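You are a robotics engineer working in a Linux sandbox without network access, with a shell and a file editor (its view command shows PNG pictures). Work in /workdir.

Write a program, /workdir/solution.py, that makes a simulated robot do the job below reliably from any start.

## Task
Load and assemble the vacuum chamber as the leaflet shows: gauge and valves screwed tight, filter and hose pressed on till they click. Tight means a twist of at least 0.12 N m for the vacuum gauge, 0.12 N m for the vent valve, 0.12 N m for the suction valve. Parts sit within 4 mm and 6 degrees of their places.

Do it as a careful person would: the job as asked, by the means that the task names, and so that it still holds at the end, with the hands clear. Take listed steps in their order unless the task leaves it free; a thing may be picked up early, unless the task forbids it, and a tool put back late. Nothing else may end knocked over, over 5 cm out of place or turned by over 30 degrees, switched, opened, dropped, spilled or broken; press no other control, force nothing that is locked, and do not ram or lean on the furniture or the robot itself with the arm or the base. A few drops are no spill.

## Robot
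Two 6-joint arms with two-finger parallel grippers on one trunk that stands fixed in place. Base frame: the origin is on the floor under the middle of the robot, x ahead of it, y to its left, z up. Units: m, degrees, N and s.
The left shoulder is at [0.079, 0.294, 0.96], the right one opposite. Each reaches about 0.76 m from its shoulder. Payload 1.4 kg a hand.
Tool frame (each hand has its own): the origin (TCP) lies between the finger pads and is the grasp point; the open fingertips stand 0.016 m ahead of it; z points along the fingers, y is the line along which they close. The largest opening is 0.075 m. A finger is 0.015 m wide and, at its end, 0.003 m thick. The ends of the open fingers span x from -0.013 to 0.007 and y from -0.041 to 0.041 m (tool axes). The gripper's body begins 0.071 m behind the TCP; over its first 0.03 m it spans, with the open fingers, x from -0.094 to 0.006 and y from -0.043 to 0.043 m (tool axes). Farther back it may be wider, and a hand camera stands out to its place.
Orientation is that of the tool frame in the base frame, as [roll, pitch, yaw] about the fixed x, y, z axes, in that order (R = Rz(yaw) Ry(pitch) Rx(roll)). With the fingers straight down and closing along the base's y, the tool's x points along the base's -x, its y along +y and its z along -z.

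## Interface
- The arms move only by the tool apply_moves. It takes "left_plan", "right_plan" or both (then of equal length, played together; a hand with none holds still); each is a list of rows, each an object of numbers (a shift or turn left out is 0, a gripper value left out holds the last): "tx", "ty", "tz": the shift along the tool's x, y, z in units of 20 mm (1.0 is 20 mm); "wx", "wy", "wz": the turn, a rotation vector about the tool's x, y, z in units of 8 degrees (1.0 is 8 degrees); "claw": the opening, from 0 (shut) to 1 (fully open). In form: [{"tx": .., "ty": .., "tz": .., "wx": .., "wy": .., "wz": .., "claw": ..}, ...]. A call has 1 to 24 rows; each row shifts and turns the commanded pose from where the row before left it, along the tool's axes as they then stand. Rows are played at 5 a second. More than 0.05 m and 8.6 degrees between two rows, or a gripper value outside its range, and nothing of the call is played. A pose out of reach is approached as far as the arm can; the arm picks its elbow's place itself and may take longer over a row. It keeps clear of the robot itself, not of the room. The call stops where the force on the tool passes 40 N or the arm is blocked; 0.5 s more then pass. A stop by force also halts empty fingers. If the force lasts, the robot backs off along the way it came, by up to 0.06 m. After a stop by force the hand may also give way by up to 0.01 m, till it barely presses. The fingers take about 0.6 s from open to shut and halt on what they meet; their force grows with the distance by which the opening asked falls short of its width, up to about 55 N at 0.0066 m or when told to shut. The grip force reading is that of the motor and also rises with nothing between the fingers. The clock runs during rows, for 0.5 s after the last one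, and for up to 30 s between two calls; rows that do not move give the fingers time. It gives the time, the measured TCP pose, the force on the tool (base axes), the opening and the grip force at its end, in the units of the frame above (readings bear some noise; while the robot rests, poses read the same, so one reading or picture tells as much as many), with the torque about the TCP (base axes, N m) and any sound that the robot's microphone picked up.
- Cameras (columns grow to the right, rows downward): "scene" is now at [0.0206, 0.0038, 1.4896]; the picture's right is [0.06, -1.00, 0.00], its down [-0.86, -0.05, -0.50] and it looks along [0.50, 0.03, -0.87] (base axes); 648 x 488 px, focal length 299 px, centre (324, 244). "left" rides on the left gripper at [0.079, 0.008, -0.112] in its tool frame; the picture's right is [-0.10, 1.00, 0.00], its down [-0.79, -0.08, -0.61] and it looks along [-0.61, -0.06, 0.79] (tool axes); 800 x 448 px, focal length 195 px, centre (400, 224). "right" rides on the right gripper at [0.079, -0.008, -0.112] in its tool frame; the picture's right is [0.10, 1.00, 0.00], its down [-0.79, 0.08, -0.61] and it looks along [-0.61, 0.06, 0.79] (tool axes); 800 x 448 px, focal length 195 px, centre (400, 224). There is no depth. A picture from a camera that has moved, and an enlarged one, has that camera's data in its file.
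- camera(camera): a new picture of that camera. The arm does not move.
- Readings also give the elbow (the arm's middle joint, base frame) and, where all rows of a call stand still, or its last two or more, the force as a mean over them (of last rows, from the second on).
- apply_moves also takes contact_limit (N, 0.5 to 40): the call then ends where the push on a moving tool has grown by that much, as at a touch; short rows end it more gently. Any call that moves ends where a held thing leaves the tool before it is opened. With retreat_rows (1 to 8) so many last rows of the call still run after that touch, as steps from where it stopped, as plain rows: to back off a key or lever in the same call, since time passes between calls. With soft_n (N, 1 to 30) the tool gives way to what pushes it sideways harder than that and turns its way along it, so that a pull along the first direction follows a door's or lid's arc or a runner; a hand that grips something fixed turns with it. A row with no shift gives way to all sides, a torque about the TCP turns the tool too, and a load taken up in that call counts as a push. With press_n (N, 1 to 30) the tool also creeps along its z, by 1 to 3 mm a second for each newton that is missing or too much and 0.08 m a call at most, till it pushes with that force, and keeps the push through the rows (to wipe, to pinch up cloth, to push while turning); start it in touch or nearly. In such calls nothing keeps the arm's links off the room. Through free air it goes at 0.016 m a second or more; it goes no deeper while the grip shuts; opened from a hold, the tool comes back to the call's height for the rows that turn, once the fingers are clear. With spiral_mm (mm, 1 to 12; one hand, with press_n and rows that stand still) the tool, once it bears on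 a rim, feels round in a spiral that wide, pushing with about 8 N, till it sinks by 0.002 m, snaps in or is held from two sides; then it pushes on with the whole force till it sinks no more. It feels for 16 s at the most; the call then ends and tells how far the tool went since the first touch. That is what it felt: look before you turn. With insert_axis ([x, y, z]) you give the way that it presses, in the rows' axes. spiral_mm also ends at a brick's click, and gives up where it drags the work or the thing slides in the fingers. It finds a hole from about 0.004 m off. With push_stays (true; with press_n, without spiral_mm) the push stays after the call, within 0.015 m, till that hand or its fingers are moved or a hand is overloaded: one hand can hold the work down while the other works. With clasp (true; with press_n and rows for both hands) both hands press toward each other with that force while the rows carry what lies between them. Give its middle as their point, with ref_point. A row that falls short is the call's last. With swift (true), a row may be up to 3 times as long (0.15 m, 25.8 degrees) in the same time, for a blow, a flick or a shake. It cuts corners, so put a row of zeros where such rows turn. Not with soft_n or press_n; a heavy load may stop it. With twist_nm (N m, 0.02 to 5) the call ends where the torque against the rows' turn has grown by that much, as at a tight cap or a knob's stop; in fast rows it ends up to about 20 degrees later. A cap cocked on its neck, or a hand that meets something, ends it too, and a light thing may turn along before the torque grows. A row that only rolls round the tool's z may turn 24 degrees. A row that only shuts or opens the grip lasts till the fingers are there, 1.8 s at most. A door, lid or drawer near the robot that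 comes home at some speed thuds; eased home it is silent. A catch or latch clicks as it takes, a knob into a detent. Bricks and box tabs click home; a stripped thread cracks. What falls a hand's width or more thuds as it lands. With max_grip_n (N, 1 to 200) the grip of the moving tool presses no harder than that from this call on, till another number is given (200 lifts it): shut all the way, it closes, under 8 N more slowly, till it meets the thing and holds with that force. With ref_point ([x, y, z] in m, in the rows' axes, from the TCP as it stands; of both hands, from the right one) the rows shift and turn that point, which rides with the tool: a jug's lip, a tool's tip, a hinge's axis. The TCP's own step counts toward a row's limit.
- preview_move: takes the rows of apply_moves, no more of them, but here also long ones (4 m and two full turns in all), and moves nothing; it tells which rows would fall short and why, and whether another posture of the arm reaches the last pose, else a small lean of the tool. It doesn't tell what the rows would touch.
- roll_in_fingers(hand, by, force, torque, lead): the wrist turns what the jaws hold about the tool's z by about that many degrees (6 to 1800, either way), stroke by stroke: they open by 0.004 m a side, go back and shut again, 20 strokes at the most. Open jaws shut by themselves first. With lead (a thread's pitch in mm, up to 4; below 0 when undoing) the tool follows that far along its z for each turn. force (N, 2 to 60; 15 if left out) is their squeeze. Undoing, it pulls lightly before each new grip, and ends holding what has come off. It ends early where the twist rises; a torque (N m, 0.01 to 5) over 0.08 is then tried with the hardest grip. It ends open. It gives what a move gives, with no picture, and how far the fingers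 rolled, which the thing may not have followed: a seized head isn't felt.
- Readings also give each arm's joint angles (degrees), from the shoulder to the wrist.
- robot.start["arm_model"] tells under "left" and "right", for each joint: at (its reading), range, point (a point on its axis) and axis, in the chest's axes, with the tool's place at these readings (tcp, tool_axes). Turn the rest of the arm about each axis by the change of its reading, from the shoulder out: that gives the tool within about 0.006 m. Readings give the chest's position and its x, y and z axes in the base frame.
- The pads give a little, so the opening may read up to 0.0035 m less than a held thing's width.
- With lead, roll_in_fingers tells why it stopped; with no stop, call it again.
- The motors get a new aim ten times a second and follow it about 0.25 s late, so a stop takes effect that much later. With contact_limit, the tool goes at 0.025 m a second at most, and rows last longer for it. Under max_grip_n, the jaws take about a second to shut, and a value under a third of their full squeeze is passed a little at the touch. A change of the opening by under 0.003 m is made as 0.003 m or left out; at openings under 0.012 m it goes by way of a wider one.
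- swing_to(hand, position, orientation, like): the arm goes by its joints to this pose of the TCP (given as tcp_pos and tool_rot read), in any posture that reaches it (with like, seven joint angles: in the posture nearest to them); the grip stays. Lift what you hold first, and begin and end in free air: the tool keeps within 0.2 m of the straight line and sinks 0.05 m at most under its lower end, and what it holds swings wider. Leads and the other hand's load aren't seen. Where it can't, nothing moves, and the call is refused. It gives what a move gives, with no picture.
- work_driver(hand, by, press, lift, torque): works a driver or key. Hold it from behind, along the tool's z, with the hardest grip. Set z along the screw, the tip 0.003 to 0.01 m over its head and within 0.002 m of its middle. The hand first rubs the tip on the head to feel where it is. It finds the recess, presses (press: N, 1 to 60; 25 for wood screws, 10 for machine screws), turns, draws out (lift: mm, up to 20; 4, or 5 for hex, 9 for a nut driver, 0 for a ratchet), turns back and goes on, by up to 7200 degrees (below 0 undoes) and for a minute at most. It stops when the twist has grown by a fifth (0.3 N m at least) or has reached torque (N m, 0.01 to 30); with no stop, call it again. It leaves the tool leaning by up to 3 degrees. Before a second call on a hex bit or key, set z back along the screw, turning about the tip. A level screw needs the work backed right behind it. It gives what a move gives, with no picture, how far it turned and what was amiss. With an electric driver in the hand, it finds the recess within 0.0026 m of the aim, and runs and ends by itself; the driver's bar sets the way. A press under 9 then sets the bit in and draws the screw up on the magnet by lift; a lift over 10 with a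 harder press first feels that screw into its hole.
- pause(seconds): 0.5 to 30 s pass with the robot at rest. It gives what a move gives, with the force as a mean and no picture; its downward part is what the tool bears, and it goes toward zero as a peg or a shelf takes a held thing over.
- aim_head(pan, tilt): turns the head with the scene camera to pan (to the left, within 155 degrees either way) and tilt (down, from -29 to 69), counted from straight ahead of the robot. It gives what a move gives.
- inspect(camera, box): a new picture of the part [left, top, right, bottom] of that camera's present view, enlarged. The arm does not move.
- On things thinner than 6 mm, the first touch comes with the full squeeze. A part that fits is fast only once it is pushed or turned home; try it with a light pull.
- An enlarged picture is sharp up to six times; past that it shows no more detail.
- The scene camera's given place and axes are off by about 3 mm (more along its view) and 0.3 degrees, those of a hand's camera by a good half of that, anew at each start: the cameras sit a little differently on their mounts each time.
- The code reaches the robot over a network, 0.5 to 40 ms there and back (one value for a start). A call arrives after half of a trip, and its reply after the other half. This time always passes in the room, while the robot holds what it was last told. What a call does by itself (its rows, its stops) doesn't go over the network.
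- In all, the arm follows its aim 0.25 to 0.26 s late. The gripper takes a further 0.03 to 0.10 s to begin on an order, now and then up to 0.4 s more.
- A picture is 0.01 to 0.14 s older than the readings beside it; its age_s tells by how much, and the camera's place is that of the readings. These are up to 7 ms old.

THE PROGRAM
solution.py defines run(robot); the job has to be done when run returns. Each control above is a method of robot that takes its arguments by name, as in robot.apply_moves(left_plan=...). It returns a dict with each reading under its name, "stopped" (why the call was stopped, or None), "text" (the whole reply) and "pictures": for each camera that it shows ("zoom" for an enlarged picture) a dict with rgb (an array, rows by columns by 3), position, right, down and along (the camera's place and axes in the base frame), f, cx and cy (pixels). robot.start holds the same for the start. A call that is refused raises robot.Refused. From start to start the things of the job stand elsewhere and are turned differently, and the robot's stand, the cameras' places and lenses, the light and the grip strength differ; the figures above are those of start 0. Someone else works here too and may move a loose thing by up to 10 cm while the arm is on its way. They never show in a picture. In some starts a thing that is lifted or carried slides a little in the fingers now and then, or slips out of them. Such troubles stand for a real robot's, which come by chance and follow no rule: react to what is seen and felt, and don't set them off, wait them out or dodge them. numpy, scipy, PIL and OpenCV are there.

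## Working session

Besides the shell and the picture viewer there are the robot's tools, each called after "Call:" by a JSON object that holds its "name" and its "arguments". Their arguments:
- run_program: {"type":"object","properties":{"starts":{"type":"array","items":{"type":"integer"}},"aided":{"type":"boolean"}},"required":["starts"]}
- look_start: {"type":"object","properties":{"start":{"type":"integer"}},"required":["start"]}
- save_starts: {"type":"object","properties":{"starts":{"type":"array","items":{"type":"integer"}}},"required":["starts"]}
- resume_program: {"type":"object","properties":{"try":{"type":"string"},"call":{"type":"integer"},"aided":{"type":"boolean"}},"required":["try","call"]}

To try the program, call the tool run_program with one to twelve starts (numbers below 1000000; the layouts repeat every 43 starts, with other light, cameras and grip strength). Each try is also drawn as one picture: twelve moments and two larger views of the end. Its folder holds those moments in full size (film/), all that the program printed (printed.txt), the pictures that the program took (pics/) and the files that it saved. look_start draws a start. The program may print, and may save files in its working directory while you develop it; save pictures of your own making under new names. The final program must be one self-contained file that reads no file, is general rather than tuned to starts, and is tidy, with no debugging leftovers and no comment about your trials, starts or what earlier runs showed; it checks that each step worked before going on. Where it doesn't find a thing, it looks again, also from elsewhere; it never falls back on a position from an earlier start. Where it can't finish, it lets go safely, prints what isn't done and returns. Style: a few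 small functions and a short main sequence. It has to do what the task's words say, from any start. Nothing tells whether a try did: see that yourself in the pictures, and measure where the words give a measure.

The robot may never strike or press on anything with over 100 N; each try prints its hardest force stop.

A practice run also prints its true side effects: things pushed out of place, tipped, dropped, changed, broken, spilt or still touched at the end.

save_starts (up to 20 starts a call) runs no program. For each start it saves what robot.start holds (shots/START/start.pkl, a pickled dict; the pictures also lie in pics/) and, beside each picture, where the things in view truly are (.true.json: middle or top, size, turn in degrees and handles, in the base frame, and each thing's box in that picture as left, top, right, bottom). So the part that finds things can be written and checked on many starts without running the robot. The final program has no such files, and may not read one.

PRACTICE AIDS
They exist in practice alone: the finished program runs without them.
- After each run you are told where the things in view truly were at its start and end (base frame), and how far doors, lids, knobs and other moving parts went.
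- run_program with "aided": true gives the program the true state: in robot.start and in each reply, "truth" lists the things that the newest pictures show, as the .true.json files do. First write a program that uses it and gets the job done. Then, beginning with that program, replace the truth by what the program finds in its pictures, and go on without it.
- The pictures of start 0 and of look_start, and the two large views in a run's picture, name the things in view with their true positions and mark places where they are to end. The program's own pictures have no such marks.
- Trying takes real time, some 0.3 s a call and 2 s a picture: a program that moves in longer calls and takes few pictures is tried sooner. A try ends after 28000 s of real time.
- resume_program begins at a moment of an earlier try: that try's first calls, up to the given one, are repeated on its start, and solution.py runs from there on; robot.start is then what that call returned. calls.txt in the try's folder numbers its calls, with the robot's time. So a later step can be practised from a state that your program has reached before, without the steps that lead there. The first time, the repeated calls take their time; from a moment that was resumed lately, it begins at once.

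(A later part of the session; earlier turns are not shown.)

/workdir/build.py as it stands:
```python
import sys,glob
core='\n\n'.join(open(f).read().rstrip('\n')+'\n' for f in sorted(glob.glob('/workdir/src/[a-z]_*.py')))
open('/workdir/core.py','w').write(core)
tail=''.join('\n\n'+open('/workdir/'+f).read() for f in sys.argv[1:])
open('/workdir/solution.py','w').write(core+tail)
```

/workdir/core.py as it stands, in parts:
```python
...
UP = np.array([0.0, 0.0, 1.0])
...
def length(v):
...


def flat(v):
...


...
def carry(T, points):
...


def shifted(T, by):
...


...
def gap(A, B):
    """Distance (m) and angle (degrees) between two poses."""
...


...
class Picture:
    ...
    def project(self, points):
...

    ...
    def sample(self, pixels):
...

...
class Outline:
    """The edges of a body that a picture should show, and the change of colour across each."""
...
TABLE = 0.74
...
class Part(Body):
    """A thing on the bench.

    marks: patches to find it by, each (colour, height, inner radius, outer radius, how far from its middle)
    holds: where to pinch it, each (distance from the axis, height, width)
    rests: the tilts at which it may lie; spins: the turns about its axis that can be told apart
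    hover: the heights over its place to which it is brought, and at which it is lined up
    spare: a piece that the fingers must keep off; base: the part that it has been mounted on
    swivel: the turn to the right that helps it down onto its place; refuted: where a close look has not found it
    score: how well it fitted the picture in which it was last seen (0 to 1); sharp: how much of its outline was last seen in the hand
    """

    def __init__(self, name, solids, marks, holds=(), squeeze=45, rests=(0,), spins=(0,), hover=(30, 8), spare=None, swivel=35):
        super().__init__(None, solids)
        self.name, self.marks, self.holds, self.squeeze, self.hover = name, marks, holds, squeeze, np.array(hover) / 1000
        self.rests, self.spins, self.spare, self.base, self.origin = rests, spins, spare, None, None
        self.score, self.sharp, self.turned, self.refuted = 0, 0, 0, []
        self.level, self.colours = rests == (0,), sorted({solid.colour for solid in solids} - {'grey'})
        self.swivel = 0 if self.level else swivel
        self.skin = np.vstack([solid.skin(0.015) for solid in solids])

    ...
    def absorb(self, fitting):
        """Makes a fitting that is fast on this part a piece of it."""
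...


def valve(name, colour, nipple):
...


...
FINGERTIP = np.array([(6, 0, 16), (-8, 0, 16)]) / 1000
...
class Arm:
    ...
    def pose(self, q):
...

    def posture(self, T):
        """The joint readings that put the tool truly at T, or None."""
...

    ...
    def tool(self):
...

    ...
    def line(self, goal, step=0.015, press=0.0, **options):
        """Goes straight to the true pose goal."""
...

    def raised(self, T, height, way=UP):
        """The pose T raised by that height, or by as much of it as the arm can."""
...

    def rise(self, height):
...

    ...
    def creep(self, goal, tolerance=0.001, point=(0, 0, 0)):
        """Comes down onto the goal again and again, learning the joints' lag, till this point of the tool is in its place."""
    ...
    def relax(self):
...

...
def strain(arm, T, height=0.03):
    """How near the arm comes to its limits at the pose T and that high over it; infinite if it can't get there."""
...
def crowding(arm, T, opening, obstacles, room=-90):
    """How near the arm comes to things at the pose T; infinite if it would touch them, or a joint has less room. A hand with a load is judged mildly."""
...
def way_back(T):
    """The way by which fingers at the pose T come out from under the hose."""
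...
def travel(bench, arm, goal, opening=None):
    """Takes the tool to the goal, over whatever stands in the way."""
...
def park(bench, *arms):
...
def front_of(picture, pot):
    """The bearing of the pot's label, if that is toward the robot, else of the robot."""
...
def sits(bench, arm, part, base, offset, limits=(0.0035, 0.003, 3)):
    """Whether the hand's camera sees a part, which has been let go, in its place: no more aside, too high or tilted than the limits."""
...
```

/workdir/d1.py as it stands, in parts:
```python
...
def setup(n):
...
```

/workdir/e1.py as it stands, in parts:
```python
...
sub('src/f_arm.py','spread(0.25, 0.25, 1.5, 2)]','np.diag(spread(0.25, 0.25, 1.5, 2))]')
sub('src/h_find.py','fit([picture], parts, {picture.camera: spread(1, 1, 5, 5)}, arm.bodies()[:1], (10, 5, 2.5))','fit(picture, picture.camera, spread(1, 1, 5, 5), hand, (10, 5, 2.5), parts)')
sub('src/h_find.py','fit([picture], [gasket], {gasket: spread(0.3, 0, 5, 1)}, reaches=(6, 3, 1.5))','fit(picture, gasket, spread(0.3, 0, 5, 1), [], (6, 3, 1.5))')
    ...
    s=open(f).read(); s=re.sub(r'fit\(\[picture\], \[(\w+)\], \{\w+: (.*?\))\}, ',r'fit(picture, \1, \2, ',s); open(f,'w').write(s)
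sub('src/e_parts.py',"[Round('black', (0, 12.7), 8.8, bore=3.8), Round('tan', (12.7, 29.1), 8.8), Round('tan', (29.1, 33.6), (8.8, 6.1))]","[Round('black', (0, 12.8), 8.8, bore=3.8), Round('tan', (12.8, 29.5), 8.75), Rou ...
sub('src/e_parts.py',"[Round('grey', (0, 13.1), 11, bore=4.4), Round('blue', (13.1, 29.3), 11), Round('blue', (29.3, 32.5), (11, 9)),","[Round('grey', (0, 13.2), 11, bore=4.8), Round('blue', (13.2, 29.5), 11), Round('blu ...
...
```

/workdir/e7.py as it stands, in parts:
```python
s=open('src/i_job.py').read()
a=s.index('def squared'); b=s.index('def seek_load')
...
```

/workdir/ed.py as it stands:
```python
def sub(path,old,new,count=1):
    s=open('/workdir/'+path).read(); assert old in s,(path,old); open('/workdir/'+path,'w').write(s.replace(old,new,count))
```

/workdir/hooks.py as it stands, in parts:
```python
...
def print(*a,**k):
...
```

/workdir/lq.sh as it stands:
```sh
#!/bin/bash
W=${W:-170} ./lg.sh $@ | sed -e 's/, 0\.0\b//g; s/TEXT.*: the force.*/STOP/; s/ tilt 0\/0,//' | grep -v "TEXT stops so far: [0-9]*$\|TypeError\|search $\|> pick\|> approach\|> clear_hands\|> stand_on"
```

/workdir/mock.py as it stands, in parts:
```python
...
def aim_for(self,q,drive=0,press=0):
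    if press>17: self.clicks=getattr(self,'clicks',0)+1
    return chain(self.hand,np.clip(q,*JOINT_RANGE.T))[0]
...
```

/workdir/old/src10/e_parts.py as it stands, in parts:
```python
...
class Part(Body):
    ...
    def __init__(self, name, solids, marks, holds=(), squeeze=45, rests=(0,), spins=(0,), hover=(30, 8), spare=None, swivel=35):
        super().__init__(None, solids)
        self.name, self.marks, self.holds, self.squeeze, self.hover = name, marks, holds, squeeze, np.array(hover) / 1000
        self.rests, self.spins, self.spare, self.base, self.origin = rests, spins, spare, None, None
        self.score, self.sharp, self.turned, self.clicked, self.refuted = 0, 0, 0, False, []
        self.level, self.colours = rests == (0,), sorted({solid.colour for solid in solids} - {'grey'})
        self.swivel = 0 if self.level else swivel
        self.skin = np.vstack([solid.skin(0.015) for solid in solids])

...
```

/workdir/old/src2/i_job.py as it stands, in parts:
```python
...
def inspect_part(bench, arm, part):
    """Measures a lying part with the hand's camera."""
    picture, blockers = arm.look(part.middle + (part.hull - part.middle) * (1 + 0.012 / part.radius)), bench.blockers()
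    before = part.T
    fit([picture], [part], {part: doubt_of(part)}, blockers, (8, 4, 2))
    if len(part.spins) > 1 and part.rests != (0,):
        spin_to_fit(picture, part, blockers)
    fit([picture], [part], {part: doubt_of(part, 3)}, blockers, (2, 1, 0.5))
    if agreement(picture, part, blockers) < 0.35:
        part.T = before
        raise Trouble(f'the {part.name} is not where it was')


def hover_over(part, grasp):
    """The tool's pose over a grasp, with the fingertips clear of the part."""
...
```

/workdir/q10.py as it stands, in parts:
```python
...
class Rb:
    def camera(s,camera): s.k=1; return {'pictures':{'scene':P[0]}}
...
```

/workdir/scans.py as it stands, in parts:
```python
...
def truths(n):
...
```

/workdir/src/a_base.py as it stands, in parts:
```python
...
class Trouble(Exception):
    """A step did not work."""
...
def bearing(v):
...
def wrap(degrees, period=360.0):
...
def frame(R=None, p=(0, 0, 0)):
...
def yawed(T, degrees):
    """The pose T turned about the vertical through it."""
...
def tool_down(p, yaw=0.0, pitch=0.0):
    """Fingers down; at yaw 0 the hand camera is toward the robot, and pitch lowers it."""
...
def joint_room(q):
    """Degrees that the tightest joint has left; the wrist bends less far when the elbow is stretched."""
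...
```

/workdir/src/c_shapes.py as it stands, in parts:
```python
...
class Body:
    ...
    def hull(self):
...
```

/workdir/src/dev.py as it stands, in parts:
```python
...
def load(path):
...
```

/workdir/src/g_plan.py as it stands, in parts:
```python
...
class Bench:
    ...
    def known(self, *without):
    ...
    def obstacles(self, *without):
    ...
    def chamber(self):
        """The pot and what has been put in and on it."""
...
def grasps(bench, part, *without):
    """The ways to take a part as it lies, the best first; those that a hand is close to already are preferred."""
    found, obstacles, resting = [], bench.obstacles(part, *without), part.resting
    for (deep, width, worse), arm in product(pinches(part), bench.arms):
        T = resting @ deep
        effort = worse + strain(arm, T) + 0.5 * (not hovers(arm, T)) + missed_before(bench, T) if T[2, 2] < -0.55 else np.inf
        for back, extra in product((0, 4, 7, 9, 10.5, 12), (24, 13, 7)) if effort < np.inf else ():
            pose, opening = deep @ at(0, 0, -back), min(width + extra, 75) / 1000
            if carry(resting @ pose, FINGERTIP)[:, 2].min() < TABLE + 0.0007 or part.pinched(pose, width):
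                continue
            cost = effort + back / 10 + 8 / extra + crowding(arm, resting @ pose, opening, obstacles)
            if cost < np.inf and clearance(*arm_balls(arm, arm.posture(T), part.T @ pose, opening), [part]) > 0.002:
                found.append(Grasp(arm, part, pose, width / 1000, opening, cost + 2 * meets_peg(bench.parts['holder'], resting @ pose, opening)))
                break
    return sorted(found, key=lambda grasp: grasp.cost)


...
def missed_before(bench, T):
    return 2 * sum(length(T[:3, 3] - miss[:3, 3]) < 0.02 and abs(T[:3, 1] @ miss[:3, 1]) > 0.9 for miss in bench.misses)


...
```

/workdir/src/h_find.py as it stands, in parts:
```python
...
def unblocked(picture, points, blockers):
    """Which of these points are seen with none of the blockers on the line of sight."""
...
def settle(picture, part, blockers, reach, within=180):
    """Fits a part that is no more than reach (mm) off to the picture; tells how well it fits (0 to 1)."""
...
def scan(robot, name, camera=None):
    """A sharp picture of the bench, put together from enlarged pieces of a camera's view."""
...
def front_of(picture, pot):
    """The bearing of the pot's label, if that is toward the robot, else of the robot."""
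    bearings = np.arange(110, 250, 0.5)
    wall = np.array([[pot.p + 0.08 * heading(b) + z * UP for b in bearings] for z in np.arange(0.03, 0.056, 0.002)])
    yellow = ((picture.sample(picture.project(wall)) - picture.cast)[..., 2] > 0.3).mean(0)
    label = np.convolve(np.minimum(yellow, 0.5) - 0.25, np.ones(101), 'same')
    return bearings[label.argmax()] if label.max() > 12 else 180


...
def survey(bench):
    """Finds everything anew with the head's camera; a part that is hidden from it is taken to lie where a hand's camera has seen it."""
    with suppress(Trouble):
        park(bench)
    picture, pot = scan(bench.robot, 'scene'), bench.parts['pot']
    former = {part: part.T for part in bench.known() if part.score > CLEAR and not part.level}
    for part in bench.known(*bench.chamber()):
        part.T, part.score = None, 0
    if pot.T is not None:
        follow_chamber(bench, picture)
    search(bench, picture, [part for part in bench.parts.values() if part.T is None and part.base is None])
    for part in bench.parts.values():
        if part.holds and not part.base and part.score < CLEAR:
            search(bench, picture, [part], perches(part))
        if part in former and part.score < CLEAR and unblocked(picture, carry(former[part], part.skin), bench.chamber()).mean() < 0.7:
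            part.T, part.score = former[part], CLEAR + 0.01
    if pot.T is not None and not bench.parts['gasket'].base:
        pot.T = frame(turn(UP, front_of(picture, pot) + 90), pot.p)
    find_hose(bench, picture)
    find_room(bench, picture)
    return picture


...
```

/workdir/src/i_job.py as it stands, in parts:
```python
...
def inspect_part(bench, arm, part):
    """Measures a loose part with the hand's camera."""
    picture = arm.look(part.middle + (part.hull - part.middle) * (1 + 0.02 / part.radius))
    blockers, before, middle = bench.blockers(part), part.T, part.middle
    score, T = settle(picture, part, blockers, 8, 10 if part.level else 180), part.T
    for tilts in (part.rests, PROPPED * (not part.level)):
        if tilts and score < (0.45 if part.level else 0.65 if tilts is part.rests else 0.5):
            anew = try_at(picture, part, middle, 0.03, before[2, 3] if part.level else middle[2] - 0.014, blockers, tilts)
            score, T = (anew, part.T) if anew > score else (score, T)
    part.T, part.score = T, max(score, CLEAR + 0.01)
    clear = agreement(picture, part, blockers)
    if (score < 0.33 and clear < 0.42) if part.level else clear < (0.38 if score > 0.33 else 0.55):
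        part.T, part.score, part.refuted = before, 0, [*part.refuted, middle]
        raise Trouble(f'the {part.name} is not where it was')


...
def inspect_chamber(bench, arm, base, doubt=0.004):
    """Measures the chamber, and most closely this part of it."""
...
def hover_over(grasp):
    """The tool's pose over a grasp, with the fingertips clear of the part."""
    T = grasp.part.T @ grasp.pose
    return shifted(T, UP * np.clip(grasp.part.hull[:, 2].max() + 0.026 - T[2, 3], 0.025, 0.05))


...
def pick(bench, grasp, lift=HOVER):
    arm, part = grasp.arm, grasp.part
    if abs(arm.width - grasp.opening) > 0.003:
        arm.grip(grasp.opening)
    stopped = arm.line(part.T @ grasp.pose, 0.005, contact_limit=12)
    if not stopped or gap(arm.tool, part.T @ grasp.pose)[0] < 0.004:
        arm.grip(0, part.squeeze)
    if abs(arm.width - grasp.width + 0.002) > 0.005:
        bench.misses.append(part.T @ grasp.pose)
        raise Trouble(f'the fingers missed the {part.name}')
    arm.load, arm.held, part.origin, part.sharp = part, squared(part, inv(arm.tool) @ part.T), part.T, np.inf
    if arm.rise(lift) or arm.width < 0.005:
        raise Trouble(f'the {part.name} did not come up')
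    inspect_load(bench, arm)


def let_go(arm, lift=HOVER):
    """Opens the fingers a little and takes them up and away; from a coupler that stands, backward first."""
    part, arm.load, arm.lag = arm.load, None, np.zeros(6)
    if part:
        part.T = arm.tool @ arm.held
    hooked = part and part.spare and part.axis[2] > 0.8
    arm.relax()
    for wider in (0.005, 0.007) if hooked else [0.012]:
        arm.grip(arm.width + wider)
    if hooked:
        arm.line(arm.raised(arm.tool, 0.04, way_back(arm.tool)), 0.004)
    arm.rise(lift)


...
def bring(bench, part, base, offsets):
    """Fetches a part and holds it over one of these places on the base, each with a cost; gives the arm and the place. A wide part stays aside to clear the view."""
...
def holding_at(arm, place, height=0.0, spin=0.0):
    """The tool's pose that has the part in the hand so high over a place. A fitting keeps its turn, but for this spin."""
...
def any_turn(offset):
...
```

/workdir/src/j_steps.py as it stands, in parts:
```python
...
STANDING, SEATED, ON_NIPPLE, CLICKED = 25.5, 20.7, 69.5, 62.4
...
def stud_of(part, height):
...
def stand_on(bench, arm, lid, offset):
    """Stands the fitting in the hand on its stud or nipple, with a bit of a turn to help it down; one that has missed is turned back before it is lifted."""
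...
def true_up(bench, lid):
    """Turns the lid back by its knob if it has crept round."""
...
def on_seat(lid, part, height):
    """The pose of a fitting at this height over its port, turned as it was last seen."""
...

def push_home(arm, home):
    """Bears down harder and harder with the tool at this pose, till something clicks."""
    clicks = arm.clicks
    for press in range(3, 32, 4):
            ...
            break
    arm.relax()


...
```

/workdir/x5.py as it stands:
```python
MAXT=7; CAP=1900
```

View /workdir/v.png

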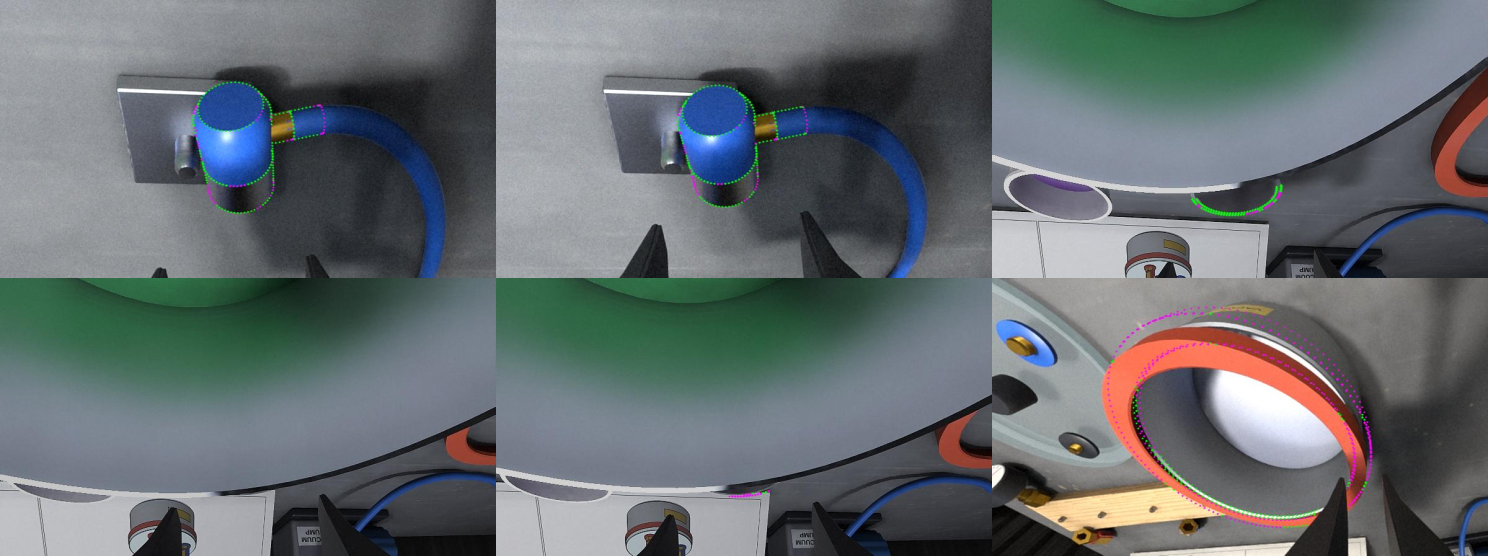

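```bash
cd /workdir && grep -c "sits.*gasket pot \(False\|None\)" runs/038_*/out.txt runs/039_*/out.txt | grep -v ":0"; cat q12.py; python - <<'E'
import json,glob
for n in range(32):
    f=glob.glob('/workdir/shots/%d/**/*scene*.true.json'%n,recursive=True)
    if not f: continue
    T=json.load(open(f[0])); T=T if isinstance(T,list) else T.get('things') or T.get('truth')
    print(n,[(t['centre'],t.get('tilt')) for t in T if 'coupler' in t['name']],[t['name'] for t in T if t['name'] not in ('chamber pot','cup carrier','silicone cup','rim gasket','chamber lid','vacuum gauge','vent valve','suction valve','air filter','hose coupler','fittings holder','vacuum hose','leaflet','vacuum pump')])
E
sed -n 1,60p src/d_fit.py | grep -n "COLOURS" ; grep -n "COLOURS = " -A6 src/*.py; grep -n "class Outline" -A48 src/d_fit.py
```

```text
from case import *
import re
cv2.setNumThreads(1)
for o in sorted(glob.glob('runs/03[78]*/out.txt')):
    for l in open(o):
        m=re.match(r'\[(\d+) .*TROUBLE in inspect_part',l)
        if not m: continue
        f=o[:-7]+'case_%04d_inspect_part.pkl'%int(m.group(1))
        try: name,B,a,k,pics,truth=load(f)
        except Exception as e: print(f,repr(e)[:50]); continue
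        b,arm,p=a; 
        if not hasattr(p,'refuted'): p.refuted=[]
        try: e0=err(p,truth)
        except ValueError: e0=None
        bl=b.blockers(p); pic=pics[0]; vis=unblocked(pic,carry(p.T,p.skin),bl).mean()
        s=settle(pic,p,bl,8,10 if p.level else 180)
        print(o[5:-8],m.group(1),p.name,'err',e0,'vis %.2f score %.2f agr %.2f col %.2f'%(vis,s,agreement(pic,p,bl),colour_share(pic,p,bl)))
0 [([0.433, 0.371, 0.757], 90)] []
1 [([0.366, 0.395, 0.751], 90)] []
2 [([0.346, 0.3, 0.757], 90)] []
3 [([0.366, 0.448, 0.751], 90)] []
4 [([0.405, 0.435, 0.763], 0)] []
5 [([0.557, 0.004, 0.751], 90)] []
6 [([0.2, 0.349, 0.751], 90)] []
7 [([0.3, 0.461, 0.751], 90)] []
8 [([0.494, 0.493, 0.751], 90)] []
9 [([0.283, 0.384, 0.751], 90)] []
10 [([0.257, 0.352, 0.751], 90)] []
11 [([0.242, 0.428, 0.751], 90)] []
12 [([0.433, 0.612, 0.751], 90)] []
13 [([0.292, 0.414, 0.751], 90)] []
14 [([0.529, 0.189, 0.751], 90)] []
15 [([0.353, 0.419, 0.751], 90)] []
16 [([0.337, 0.371, 0.753], 102)] []
17 [([0.293, 0.356, 0.751], 90)] []
18 [([0.297, 0.415, 0.751], 90)] []
19 [([0.55, 0.214, 0.751], 90)] []
20 [([0.504, 0.112, 0.751], 90)] []
21 [([0.303, 0.354, 0.751], 90)] []
22 [([0.36, 0.401, 0.751], 90)] []
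23 [([0.402, 0.381, 0.751], 90)] []
24 [([0.457, 0.42, 0.751], 89)] []
25 [([0.367, 0.59, 0.751], 90)] []
26 [([0.312, 0.352, 0.751], 90)] []
27 [([0.342, 0.476, 0.751], 90)] []
28 [([0.423, 0.378, 0.754], 105)] []
29 [([0.268, 0.437, 0.751], 90)] []
30 [([0.332, 0.407, 0.751], 90)] []
31 [([0.252, 0.007, 0.751], 90)] []
src/c_shapes.py:4:COLOURS = {
src/c_shapes.py-5-    'grey': ((0, 0, 0), None),
src/c_shapes.py-6-    'black': ((-0.65, 0, -0.03), (0.3, 0.08, 0.11)),
src/c_shapes.py-7-    'white': ((0.75, 0, 0), (0.27, 0.08, 0.1)),
src/c_shapes.py-8-    'brass': ((-0.2, 0.3, 0.85), (0.7, 0.14, 0.27)),
src/c_shapes.py-9-    'tan': ((0.14, 0.25, 0.47), (0.35, 0.07, 0.13)),
src/c_shapes.py-10-    'wood': ((0.45, 0.1, 0.27), (0.3, 0.1, 0.12)),
66:class Outline:
67-    """The edges of a body that a picture should show, and the change of colour across each."""
68-
69-    def __init__(self, picture, body, blockers=()):
70-        self.picture, self.body = picture, body
71-        eye, scale = picture.camera.p, picture.scale(body.middle)
72-        self.spacing = max(body.radius / 22, 2.5 / scale)
73-        self.local = np.vstack([e for solid in body.solids for e in solid.edges(carry(inv(body.T), eye), self.spacing)])
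74-        self.keep(picture.inside(self.pixels()))
75-        for other, shrink in [(body, 0.0002 + body.radius / 400)] + [(b, -0.001) for b in blockers if b is not body]:
76-            sight = self.points() - eye
77-            self.keep(other.hit(eye, unit(sight), shrink)[0] > np.linalg.norm(sight, axis=1))
78-        aside = self.normals() * (0.0004 + body.radius / 300) * scale
79-        (near, behind, a), (far, ahead, b) = [body.hit(eye, picture.rays(self.pixels() + s * aside)) for s in (-1, 1)]
80-        real = (np.abs(ahead - behind).sum(1) > 0) | ((a * b).sum(1) < 0.8) | (np.abs(near - far) > 0.006)
81-        self.keep(real)
82-        self.contrast = (ahead - behind)[real]
83-        self.weight = np.where(self.contrast.any(1) | (np.maximum(near, far)[real] > 8), 1.0, 0.5)
84-
85-    def keep(self, mask):
86-        self.local = self.local[mask]
87-
88-    def points(self):
89-        return carry(self.body.T, self.local[:, :3])
90-
91-    def pixels(self):
92-        return self.picture.project(self.points())
93-
94-    def normals(self):
95-        along = unit(self.picture.project(carry(self.body.T, self.local[:, :3] + 1e-4 * self.local[:, 3:])) - self.pixels())
96-        return along[:, ::-1] * [1, -1]
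97-
98-    def response(self, reach):
99-        """How much each place across each edge, up to reach pixels away, looks like that edge."""
100-        normals, steps = self.normals(), np.arange(-reach - 1, reach + 2)
101-        strip = self.pixels()[:, None] + normals[:, None] * steps[:, None]
102-        along = (normals[:, ::-1] * [1, -1])[:, None]
103-        colours = sum(self.picture.sample(strip + k * along) for k in (-1.5, 0, 1.5)) / 3
104-        change = colours[:, 2:] - colours[:, :-2]
105-        size = np.linalg.norm(change, axis=2)
106-        wanted = np.maximum((change * unit(self.contrast)[:, None]).sum(2), 0)
107-        return np.where(self.contrast.any(1)[:, None], 0.2 * size + 0.8 * wanted, 0.7 * size)
108-
109-    def offsets(self, reach):
110-        """Pixels from each edge point to the edge that is seen, and how clear that edge is."""
111-        response = self.response(reach + 1)
112-        mid, before, after = response[:, 1:-1], response[:, :-2], response[:, 2:]
113-        steps, clear = np.arange(-reach, reach + 1), crests(response)
114-        best = np.arange(len(mid)), (clear * mid ** 0.3 * np.exp(-(steps / reach) ** 2)).argmax(1)
```

```bash
cd /workdir && grep -h "< sits" runs/038_*/out.txt | grep -v "(True" | cut -c1-200 | head -20; grep -n "^def yawed" -A4 src/a_base.py; grep -n "'red'" src/c_shapes.py; W=200 ./lq.sh 039_start30 39 62 | cut -c1-150;  grep -h "inspect_chamber .* pot" runs/038_*/out.txt | cut -c1-170 | awk 'NR%7==0' | head -20
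```

```text
[261 569s]  < sits right gauge lid (None, 'f0261_sits_gauge.jpg [0.12]', '[-4.   3.7  2.4] tilt 0/0', array([0., 0., 0.]))
101:def yawed(T, degrees):
102-    """The pose T turned about the vertical through it."""
103-    return frame(turn(UP, degrees) @ T[:3, :3], T[:3, 3])
104-
105-
11:    'red': ((0, 1.0, 0.55), (0.6, 0.33, 0.22)),
[39 70s] survey carr 4 gask 3 pump ? leaf 12 firs 3 seco 3 lid 2 pot 5 hold 2 gaug 36 suct 3 vent 4 filt 2 coup 8
[39 70s] STATE 39 suction valve
[39 70s] FWD suction valve cpu 60
[39 70s] STATE 39 coupler
[39 70s] FWD coupler cpu 60
[39 70s] STATE 39 suction valve
[39 70s] FWD suction valve cpu 60
[39 70s] STATE 39 gasket
[41 103s] part left gasket [0.75], [-3.8 -0.5 -0.3] tilt 1/0
[44 111s] part left gasket [0.76], [-3.5 -0.4 0.1] tilt 1/0
[44 111s] home_in True
[44 111s] approach gasket left [522. 398. 761.] pitch -0 yaw -0 cost 0.4 open 37 hold [ 0. 80. 19.5] -> left [364. 146. 834.] pitch 0 yaw 44
[48 117s] load left [0.82], [-3.7 -0.8 -0.4] tilt 1/0, w 12.5
[49 120s] > line_up left pot
[50 120s] load left [0.75], [-6.1 -1.9 1. ] tilt 1/1, w 12.5
[51 120s] chamber left pot [0.55], [-4.5 -1.2 3.9] yaw -86.0/-86.0, rel [ -4.3 45.8 114.8]
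[51 120s] place left pot False
[54 128s] load left [0.79], [-6.1 -2. -0.1] tilt 0/1, w 12.5
[55 128s] chamber left pot [0.62], [-4.4 -1.8 2.6] yaw -86.0/-86.0, rel [ 0.3 0.3 92.1]
[55 128s] place left pot False
[56 130s] > let_go left
[60 134s] chamber left pot [0.44], [-5.5 -0.9 3.4] yaw -86.0/-86.0, None
[61 134s] sits left gasket pot True, [0.72], [-6.9 -1.4 1.1] [-0.4, 0.5, 0. ]
[61 134s] DONE gasket cpu 64
[61 134s] STATE 61 coupler
[61 134s] FWD coupler cpu 64
[61 134s] STATE 61 lid
[41 87s]   < inspect_chamber left pot ('f0041_base_pot.jpg [0.49]', '[ 0.5 -1.6  2.6] tilt 0/0', 'yaw -95.0/-95.0', 'rel [-38.4  27.3 110.9]')
[191 418s]  < inspect_chamber left pot ('f0191_base_pot.jpg [0.27, 0.5, 0.9, 0.83]', '[-0.3 -1.1  2.5] tilt 0/0', 'yaw -95.0/-95.0', None)
[215 543s]   < inspect_chamber left pot ('f0215_base_pot.jpg [0.49, 0.24, 0.78, 0.13]', '[-4.4  0.5  0.5] tilt 0/0', 'yaw -86.5/-83.0', 'rel [-1.5  1.  90.3]')
[153 376s]   < inspect_chamber left pot ('f0153_base_pot.jpg [0.51, 0.43, 0.72, 0.67]', '[-3.3 -9.1  5.1] tilt 0/0', 'yaw -100.0/-101.0', 'rel [-45.   21.4 124. ]')
[54 120s]   < inspect_chamber left pot ('f0054_base_pot.jpg [0.5]', '[-1.8 -0.9  1. ] tilt 0/0', 'yaw -89.0/-89.0', 'rel [-0.7  0.6 94.6]')
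[52 122s]   < inspect_chamber right pot ('f0052_base_pot.jpg [0.48]', '[ 1.7  0.6 10.2] tilt 0/0', 'yaw -90.0/167.0', 'rel [ 0.3 -0.6 93.4]')
[40 91s]   < inspect_chamber left pot ('f0040_base_pot.jpg [0.54]', '[1.3 0.6 2.3] tilt 0/0', 'yaw -95.0/-95.0', 'rel [-47.3  15.4 113.2]')
[222 555s]   < inspect_chamber left pot ('f0222_base_pot.jpg [0.53, 0.35, 0.3, 0.75]', '[ 2.2 -0.3  2.5] tilt 0/0', 'yaw -92.2/-92.0', 'rel [ 0.3  0.3 90.3]')
[179 449s]   < inspect_chamber left pot ('f0179_base_pot.jpg [0.63, 0.33, 0.8, 0.23]', '[0.3 3.1 6. ] tilt 0/0', 'yaw -91.0/-90.0', 'rel [ 0.1  0.  90.5]')
[181 426s]   < inspect_chamber left pot ('f0181_base_pot.jpg [0.55, 0.49, 0.86, 0.8]', '[-3.9 -0.4  3.2] tilt 0/0', 'yaw -86.0/-86.0', 'rel [ 1.2 -0.4 90.8]')
[239 523s]   < inspect_chamber left pot ('f0239_base_pot.jpg [0.61, 0.54, 0.48, 0.81]', '[-3.  -7.   3.5] tilt 0/0', 'yaw -90.5/-90.0', 'rel [-26.2  48.4 124.7]')
[185 448s]   < inspect_chamber left pot ('f0185_base_pot.jpg [0.46, 0.47, 0.74, 0.64]', '[-3.6 -7.8  6.1] tilt 0/0', 'yaw -95.5/-95.0', 'rel [-1.8 -0.2 88.7]')
```

```bash
cd /workdir && cp -r src old/src11 && python - <<'E'
from ed import sub
sub('src/h_find.py',"""    if pot.T is not None and not bench.parts['gasket'].base:
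""","""    if pot.T is not None and not gasket.base and (gasket.T is None or length(flat(gasket.p - pot.p)) > 0.14):
""")
sub('src/h_find.py',"""    picture, pot = scan(bench.robot, 'scene'), bench.parts['pot']
""","""    picture, pot, gasket = scan(bench.robot, 'scene'), bench.parts['pot'], bench.parts['gasket']
""")
sub('src/h_find.py',"""    yellow = ((picture.sample(picture.project(wall)) - picture.cast)[..., 2] > 0.3).mean(0)
""","""    colours = picture.sample(picture.project(wall)) - picture.cast
    yellow = (colours[..., 2] > np.maximum(0.3, colours[..., 1])).mean(0)
""")
sub('src/g_plan.py',"""    found, obstacles, resting = [], bench.obstacles(part, *without), part.resting
""","""    found, obstacles, resting = [], bench.obstacles(part, *without), part.resting
    floor = carry(resting, part.corners)[:, 2].min()
""")
sub('src/g_plan.py',"FINGERTIP)[:, 2].min() < TABLE + 0.0007 or","FINGERTIP)[:, 2].min() < floor + 0.0007 or")
sub('src/g_plan.py',"""    return 2 * sum(length(T[:3, 3] - miss[:3, 3]) < 0.02 and abs(T[:3, 1] @ miss[:3, 1]) > 0.9 for miss in bench.misses)
""","""    """ + '"""A cost for being like the grasps that have missed."""' + """
    return sum(np.interp(length(T[:3, 3] - miss[:3, 3]), [0.005, 0.03], [3, 0]) * (T[:3, 1] @ miss[:3, 1]) ** 8 for miss in bench.misses)
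""")
sub('src/i_job.py',"gap(arm.tool, part.T @ grasp.pose)[0] < 0.004:","gap(arm.tool, part.T @ grasp.pose)[0] < 0.007:")
sub('src/i_job.py',"""    return shifted(T, UP * np.clip(grasp.part.hull[:, 2].max() + 0.026 - T[2, 3], 0.025, 0.05))
""","""    return grasp.arm.raised(T, np.clip(grasp.part.hull[:, 2].max() + 0.026 - T[2, 3], 0.025, 0.05))
""")
sub('src/i_job.py','''    """Measures a loose part with the hand's camera."""
''','''    """Measures a loose part with the hand's camera; one that is mostly hidden from it may keep its former pose."""
''')
sub('src/i_job.py',"""    score, T = settle(picture, part, blockers, 8, 10 if part.level else 180), part.T
""","""    hidden = unblocked(picture, carry(part.T, part.skin), bench.known(part, bench.parts['holder'], *bench.chamber()[1:])).mean() < 0.4
    score, T = settle(picture, part, blockers, 8, 10 if part.level else 180), part.T
""")
E
grep -n "def chamber" -A3 src/g_plan.py; grep -n "def hit" -A22 src/c_shapes.py | sed -n 1,80p
```

```text
26:    def chamber(self):
27-        """The pot and what has been put in and on it."""
28-        return [part for part in self.known() if part.base or part.name == 'pot']
29-
153:    def hit(self, eye, rays, shrink=0.0):
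154-        """Distance, colour and surface normal of what each ray from the eye meets first."""
155-        eye, rays = np.float32(carry(inv(self.T), eye)), np.float32(rays @ self.T[:3, :3])
156-        depth, colour, normal = np.full(len(rays), 9.0), np.zeros((len(rays), 3)), np.zeros((len(rays), 3))
157-        if not (np.linalg.norm(np.cross(rays, self.pivot - eye), axis=1) < self.radius + 0.002).any():
158-            return depth, colour, normal
159-        for solid in self.solids:
160-            t, out, face, _ = span(solid.planes, eye, rays, shrink)
161-            facing = solid.planes[face, :3]
162-            if solid.bore is not None:
163-                a, b, _, face = span(solid.bore, eye, rays, -shrink)
164-                hollow = (a < t) & (t < b)
165-                t, facing = np.where(hollow, b, t), np.where(hollow[:, None], -solid.bore[face, :3], facing)
166-            first = (t > 0) & (t < out) & (t < depth)
167-            depth[first], colour[first], normal[first] = t[first], COLOURS[solid.colour][0], facing[first]
168-        return depth, colour, normal
169-
170-
171-class Cloud:
172-    """Points that stand for a thin, bent thing."""
173-    middle, radius = np.zeros(3), np.inf
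174-
175-    def __init__(self, points):
```

```bash
cd /workdir && python - <<'E'
from ed import sub
sub('src/i_job.py',"""    hidden = unblocked(picture, carry(part.T, part.skin), bench.known(part, bench.parts['holder'], *bench.chamber()[1:])).mean() < 0.4
""","""    hidden = len(Outline(picture, part, blockers).local) < 0.4 * len(Outline(picture, part).local)
""")
sub('src/i_job.py',"""        part.T, part.score, part.refuted = before, 0, [*part.refuted, middle]
        raise Trouble(f'the {part.name} is not where it was')
""","""        part.T = before
        if not hidden:
            part.score, part.refuted = 0, [*part.refuted, middle]
            raise Trouble(f'the {part.name} is not where it was')
""")
sub('src/i_job.py',"""    if hooked:
        arm.line(arm.raised(arm.tool, 0.04, way_back(arm.tool)), 0.004)
""","""    if hooked:
        way, poses = way_back(arm.tool), [yawed(arm.tool, yaw) for yaw in (0, 10, -10, 20, -20)]
        arm.line(arm.raised(max(poses, key=lambda T: min(3, joint_room(arm.posture(shifted(T, 0.04 * way + 0.03 * UP))))), 0.04, way), 0.004)
""")
s=open('src/j_steps.py').read()
s=s[:s.index('def push_home(')]+'''def push_home(arm, home, most=31):
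    """Bears down harder and harder with the tool at this pose, till something clicks or the tool goes astray; tells whether something was under it."""
    clicks = arm.clicks
    for press in (0, *range(3, most + 1, 4)):
        stopped = arm.line(home, 0.003, press)
        miss = arm.tool[:3, 3] - home[:3, 3]
        if stopped or arm.clicks > clicks or length(miss) > 0.01 or gap(arm.tool, home)[1] > 6:
            break
    arm.relax()
    return miss[2] > -0.007


def press_down(bench, part, lid):
    """Presses on a fitting that stands on its nipple with the tips of shut fingers, by choice of a hand that is near."""
    def top():
        return carry(lid.T @ stud_of(part, CLICKED), 2 * part.pivot[2] * UP)

    def cost(arm, pose):
        T = shifted(pose, top())
        return strain(arm, T, 0.05) + crowding(arm, T, 0, bench.obstacles(part)) + gap(T, arm.tool) @ np.array([3, 0.003])

    poses = [tool_down(np.zeros(3), yaw, pitch) @ frame(p=-FINGERTIP[0]) for yaw in range(0, 360, 15) for pitch in (10, 20, 30)]
    arm, pose = min(product(bench.arms, poses), key=lambda option: cost(*option))
    park(bench, *(other for other in bench.arms if other is not arm))
    travel(bench, arm, arm.raised(shifted(pose, top()), 0.04), 0)
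    clicks = arm.clicks
    for _ in range(2):
        for height in (0.025, 0.014):
            inspect_chamber(bench, arm, lid)
            arm.creep(shifted(pose, top() + height * UP), 0.0012, FINGERTIP[0])
        met = push_home(arm, shifted(pose, top()))
        arm.rise(0.04)
        if arm.clicks > clicks:
            return
        if not met:
            part.base = None
            raise Trouble(f'the {part.name} has left its nipple')
    raise Trouble(f'the {part.name} does not click home')


def press_on(bench, part):
    """The filter is pressed home in the hand. The coupler is only started so, as the fingers that hold it reach down to the valve."""
    def heard():
        return sum(arm.clicks for arm in bench.arms)

    lid, before = bench.parts['lid'], heard()
    try:
        if not part.base:
            offsets = [(offset, abs(wrap(bearing(offset[:3, 0]) - 110)) / 60 if part.spare else 0) for offset, _ in any_turn(stud_of(part, ON_NIPPLE))]
            arm, offset = bring(bench, part, lid, offsets)
            stand_on(bench, arm, lid, offset)
            if heard() == before:
                push_home(arm, holding_at(arm, lid.T @ stud_of(part, CLICKED)), 7 if part.spare else 31)
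            part.base = lid
            let_go(arm, 0.06)
        if not part.clicked and heard() == before:
            press_down(bench, part, lid)
    finally:
        if heard() > before:
            part.base, part.clicked = lid, True
    inspect_chamber(bench, min(bench.arms, key=lambda arm: length(arm.tool[:3, 3] - lid.p)), lid)
    if part.T is not None:
        part.T = on_seat(lid, part, CLICKED)
        lid.absorb(part)
    true_up(bench, lid)
'''
open('src/j_steps.py','w').write(s)
E
grep -n "def gap" -A4 src/a_base.py
```

```text
119:def gap(A, B):
120-    """Distance (m) and angle (degrees) between two poses."""
121-    return length(A[:3, 3] - B[:3, 3]), np.degrees(length(rotvec(A[:3, :3].T @ B[:3, :3])))
122-
123-
```

```bash
cd /workdir && python - <<'E'
from ed import sub
sub('src/j_steps.py',"by choice of a hand that is near.","by choice of a hand that is near; gives the arm.")
sub('src/j_steps.py',"""        if arm.clicks > clicks:
            return
        if not met:""","""        if arm.clicks > clicks:
            return arm
        if not met:""")
sub('src/j_steps.py',"    lid, before = bench.parts['lid'], heard()\n","    lid, before, arm = bench.parts['lid'], heard(), None\n")
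sub('src/j_steps.py',"            press_down(bench, part, lid)\n","            arm = press_down(bench, part, lid)\n")
sub('src/j_steps.py',"""    inspect_chamber(bench, min(bench.arms, key=lambda arm: length(arm.tool[:3, 3] - lid.p)), lid)
    if part.T is not None:
        part.T = on_seat(lid, part, CLICKED)
        lid.absorb(part)
""","""    if arm:
        part.T = on_seat(lid, part, CLICKED)
        inspect_chamber(bench, arm, lid)
    if part.T is not None:
        part.T = on_seat(lid, part, CLICKED)
        lid.absorb(part)
""")
sub('src/e_parts.py',"self.score, self.sharp, self.turned, self.refuted = 0, 0, 0, []","self.score, self.sharp, self.turned, self.clicked, self.refuted = 0, 0, 0, False, []")
sub('src/e_parts.py',"refuted: where a close look has not found it\n","refuted: where a close look has not found it\n    turned: how far it has been screwed on; clicked: whether it has been heard to go home\n")
sub('mock.py',"    if press>17: self.clicks","    if press>17: self.clicks") 
E
python build.py; cat > q17.py <<'E'
from d1 import *
import core
for n in range(32):
    try: b=setup(n)
    except Exception as e: continue
    T=[t for t in truths(n) if t['name']=='chamber pot'][0]; pot=b.parts['pot']; pot.T=frame(p=[*T['centre'][:2],TABLE])
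    print(n,round(wrap(front_of(scan(b.robot,'scene'),pot)+90)),T['yaw'],end=' | ',flush=True)
E
(timeout 400 python mock.py 2 4 > o1.txt 2>&1 & timeout 400 python q17.py > o2.txt 2>&1; wait); cat o1.txt o2.txt; grep -c best_draw runs/038_*/out.txt
```

```text
2 145s/843s |carr r+0 >+0 |firs r-10 >-10 |seco r-10 >-10 ~gaug ~suct r+9 _ ~vent ~filt |gask l+0 >-0 ~coup |lid r-0 >-0 |gaug r+40 _ r+7 >-60 |suct r+41 >-50 |vent r+40 >-50 |filt r+11 _ r+42 >-50 r-20 |coup l+39 >-50
Traceback (most recent call last):
  File "/workdir/mock.py", line 65, in <module>
    B=b=layout(n); [setattr(p,'score',1) for p in b.known()]; del out[:]; clock[0]=0; t0=time.time()
        ~~~~~~^^^
  File "/workdir/mock.py", line 58, in layout
    else: o,_=L(open(f[0],'rb')).load(); Ts,h,b.spots,b.area={k:p.T for k,p in o.parts.items()},o.hose.points,o.spots,o.area
                     ~^^^
IndexError: list index out of range
0 -88 -92.0 | 1 -91 -91.0 | 2 -86 -89.0 | 3 -94 -92.0 | 5 -90 93.0 | 6 -92 -95.0 | 7 -87 -90.0 | 9 -90 86.0 | 10 -90 -92.0 | 11 -84 -87.0 | 12 -94 -95.0 | 15 -88 -91.0 | 16 -94 -93.0 | 18 -92 -89.0 | runs/038_start1/out.txt:0
runs/038_start12/out.txt:0
runs/038_start17/out.txt:2
runs/038_start21/out.txt:0
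runs/038_start25/out.txt:2
runs/038_start26/out.txt:0
runs/038_start27/out.txt:2
runs/038_start3/out.txt:2
runs/038_start30/out.txt:0
runs/038_start31/out.txt:0
runs/038_start6/out.txt:0
runs/038_start8/out.txt:0
```

```bash
cd /workdir && echo "MAXT=7; CAP=2000" > x5.py && python build.py hooks.py x5.py && python -c "import ast;ast.parse(open('solution.py').read())"
```

```text
(no output)
```

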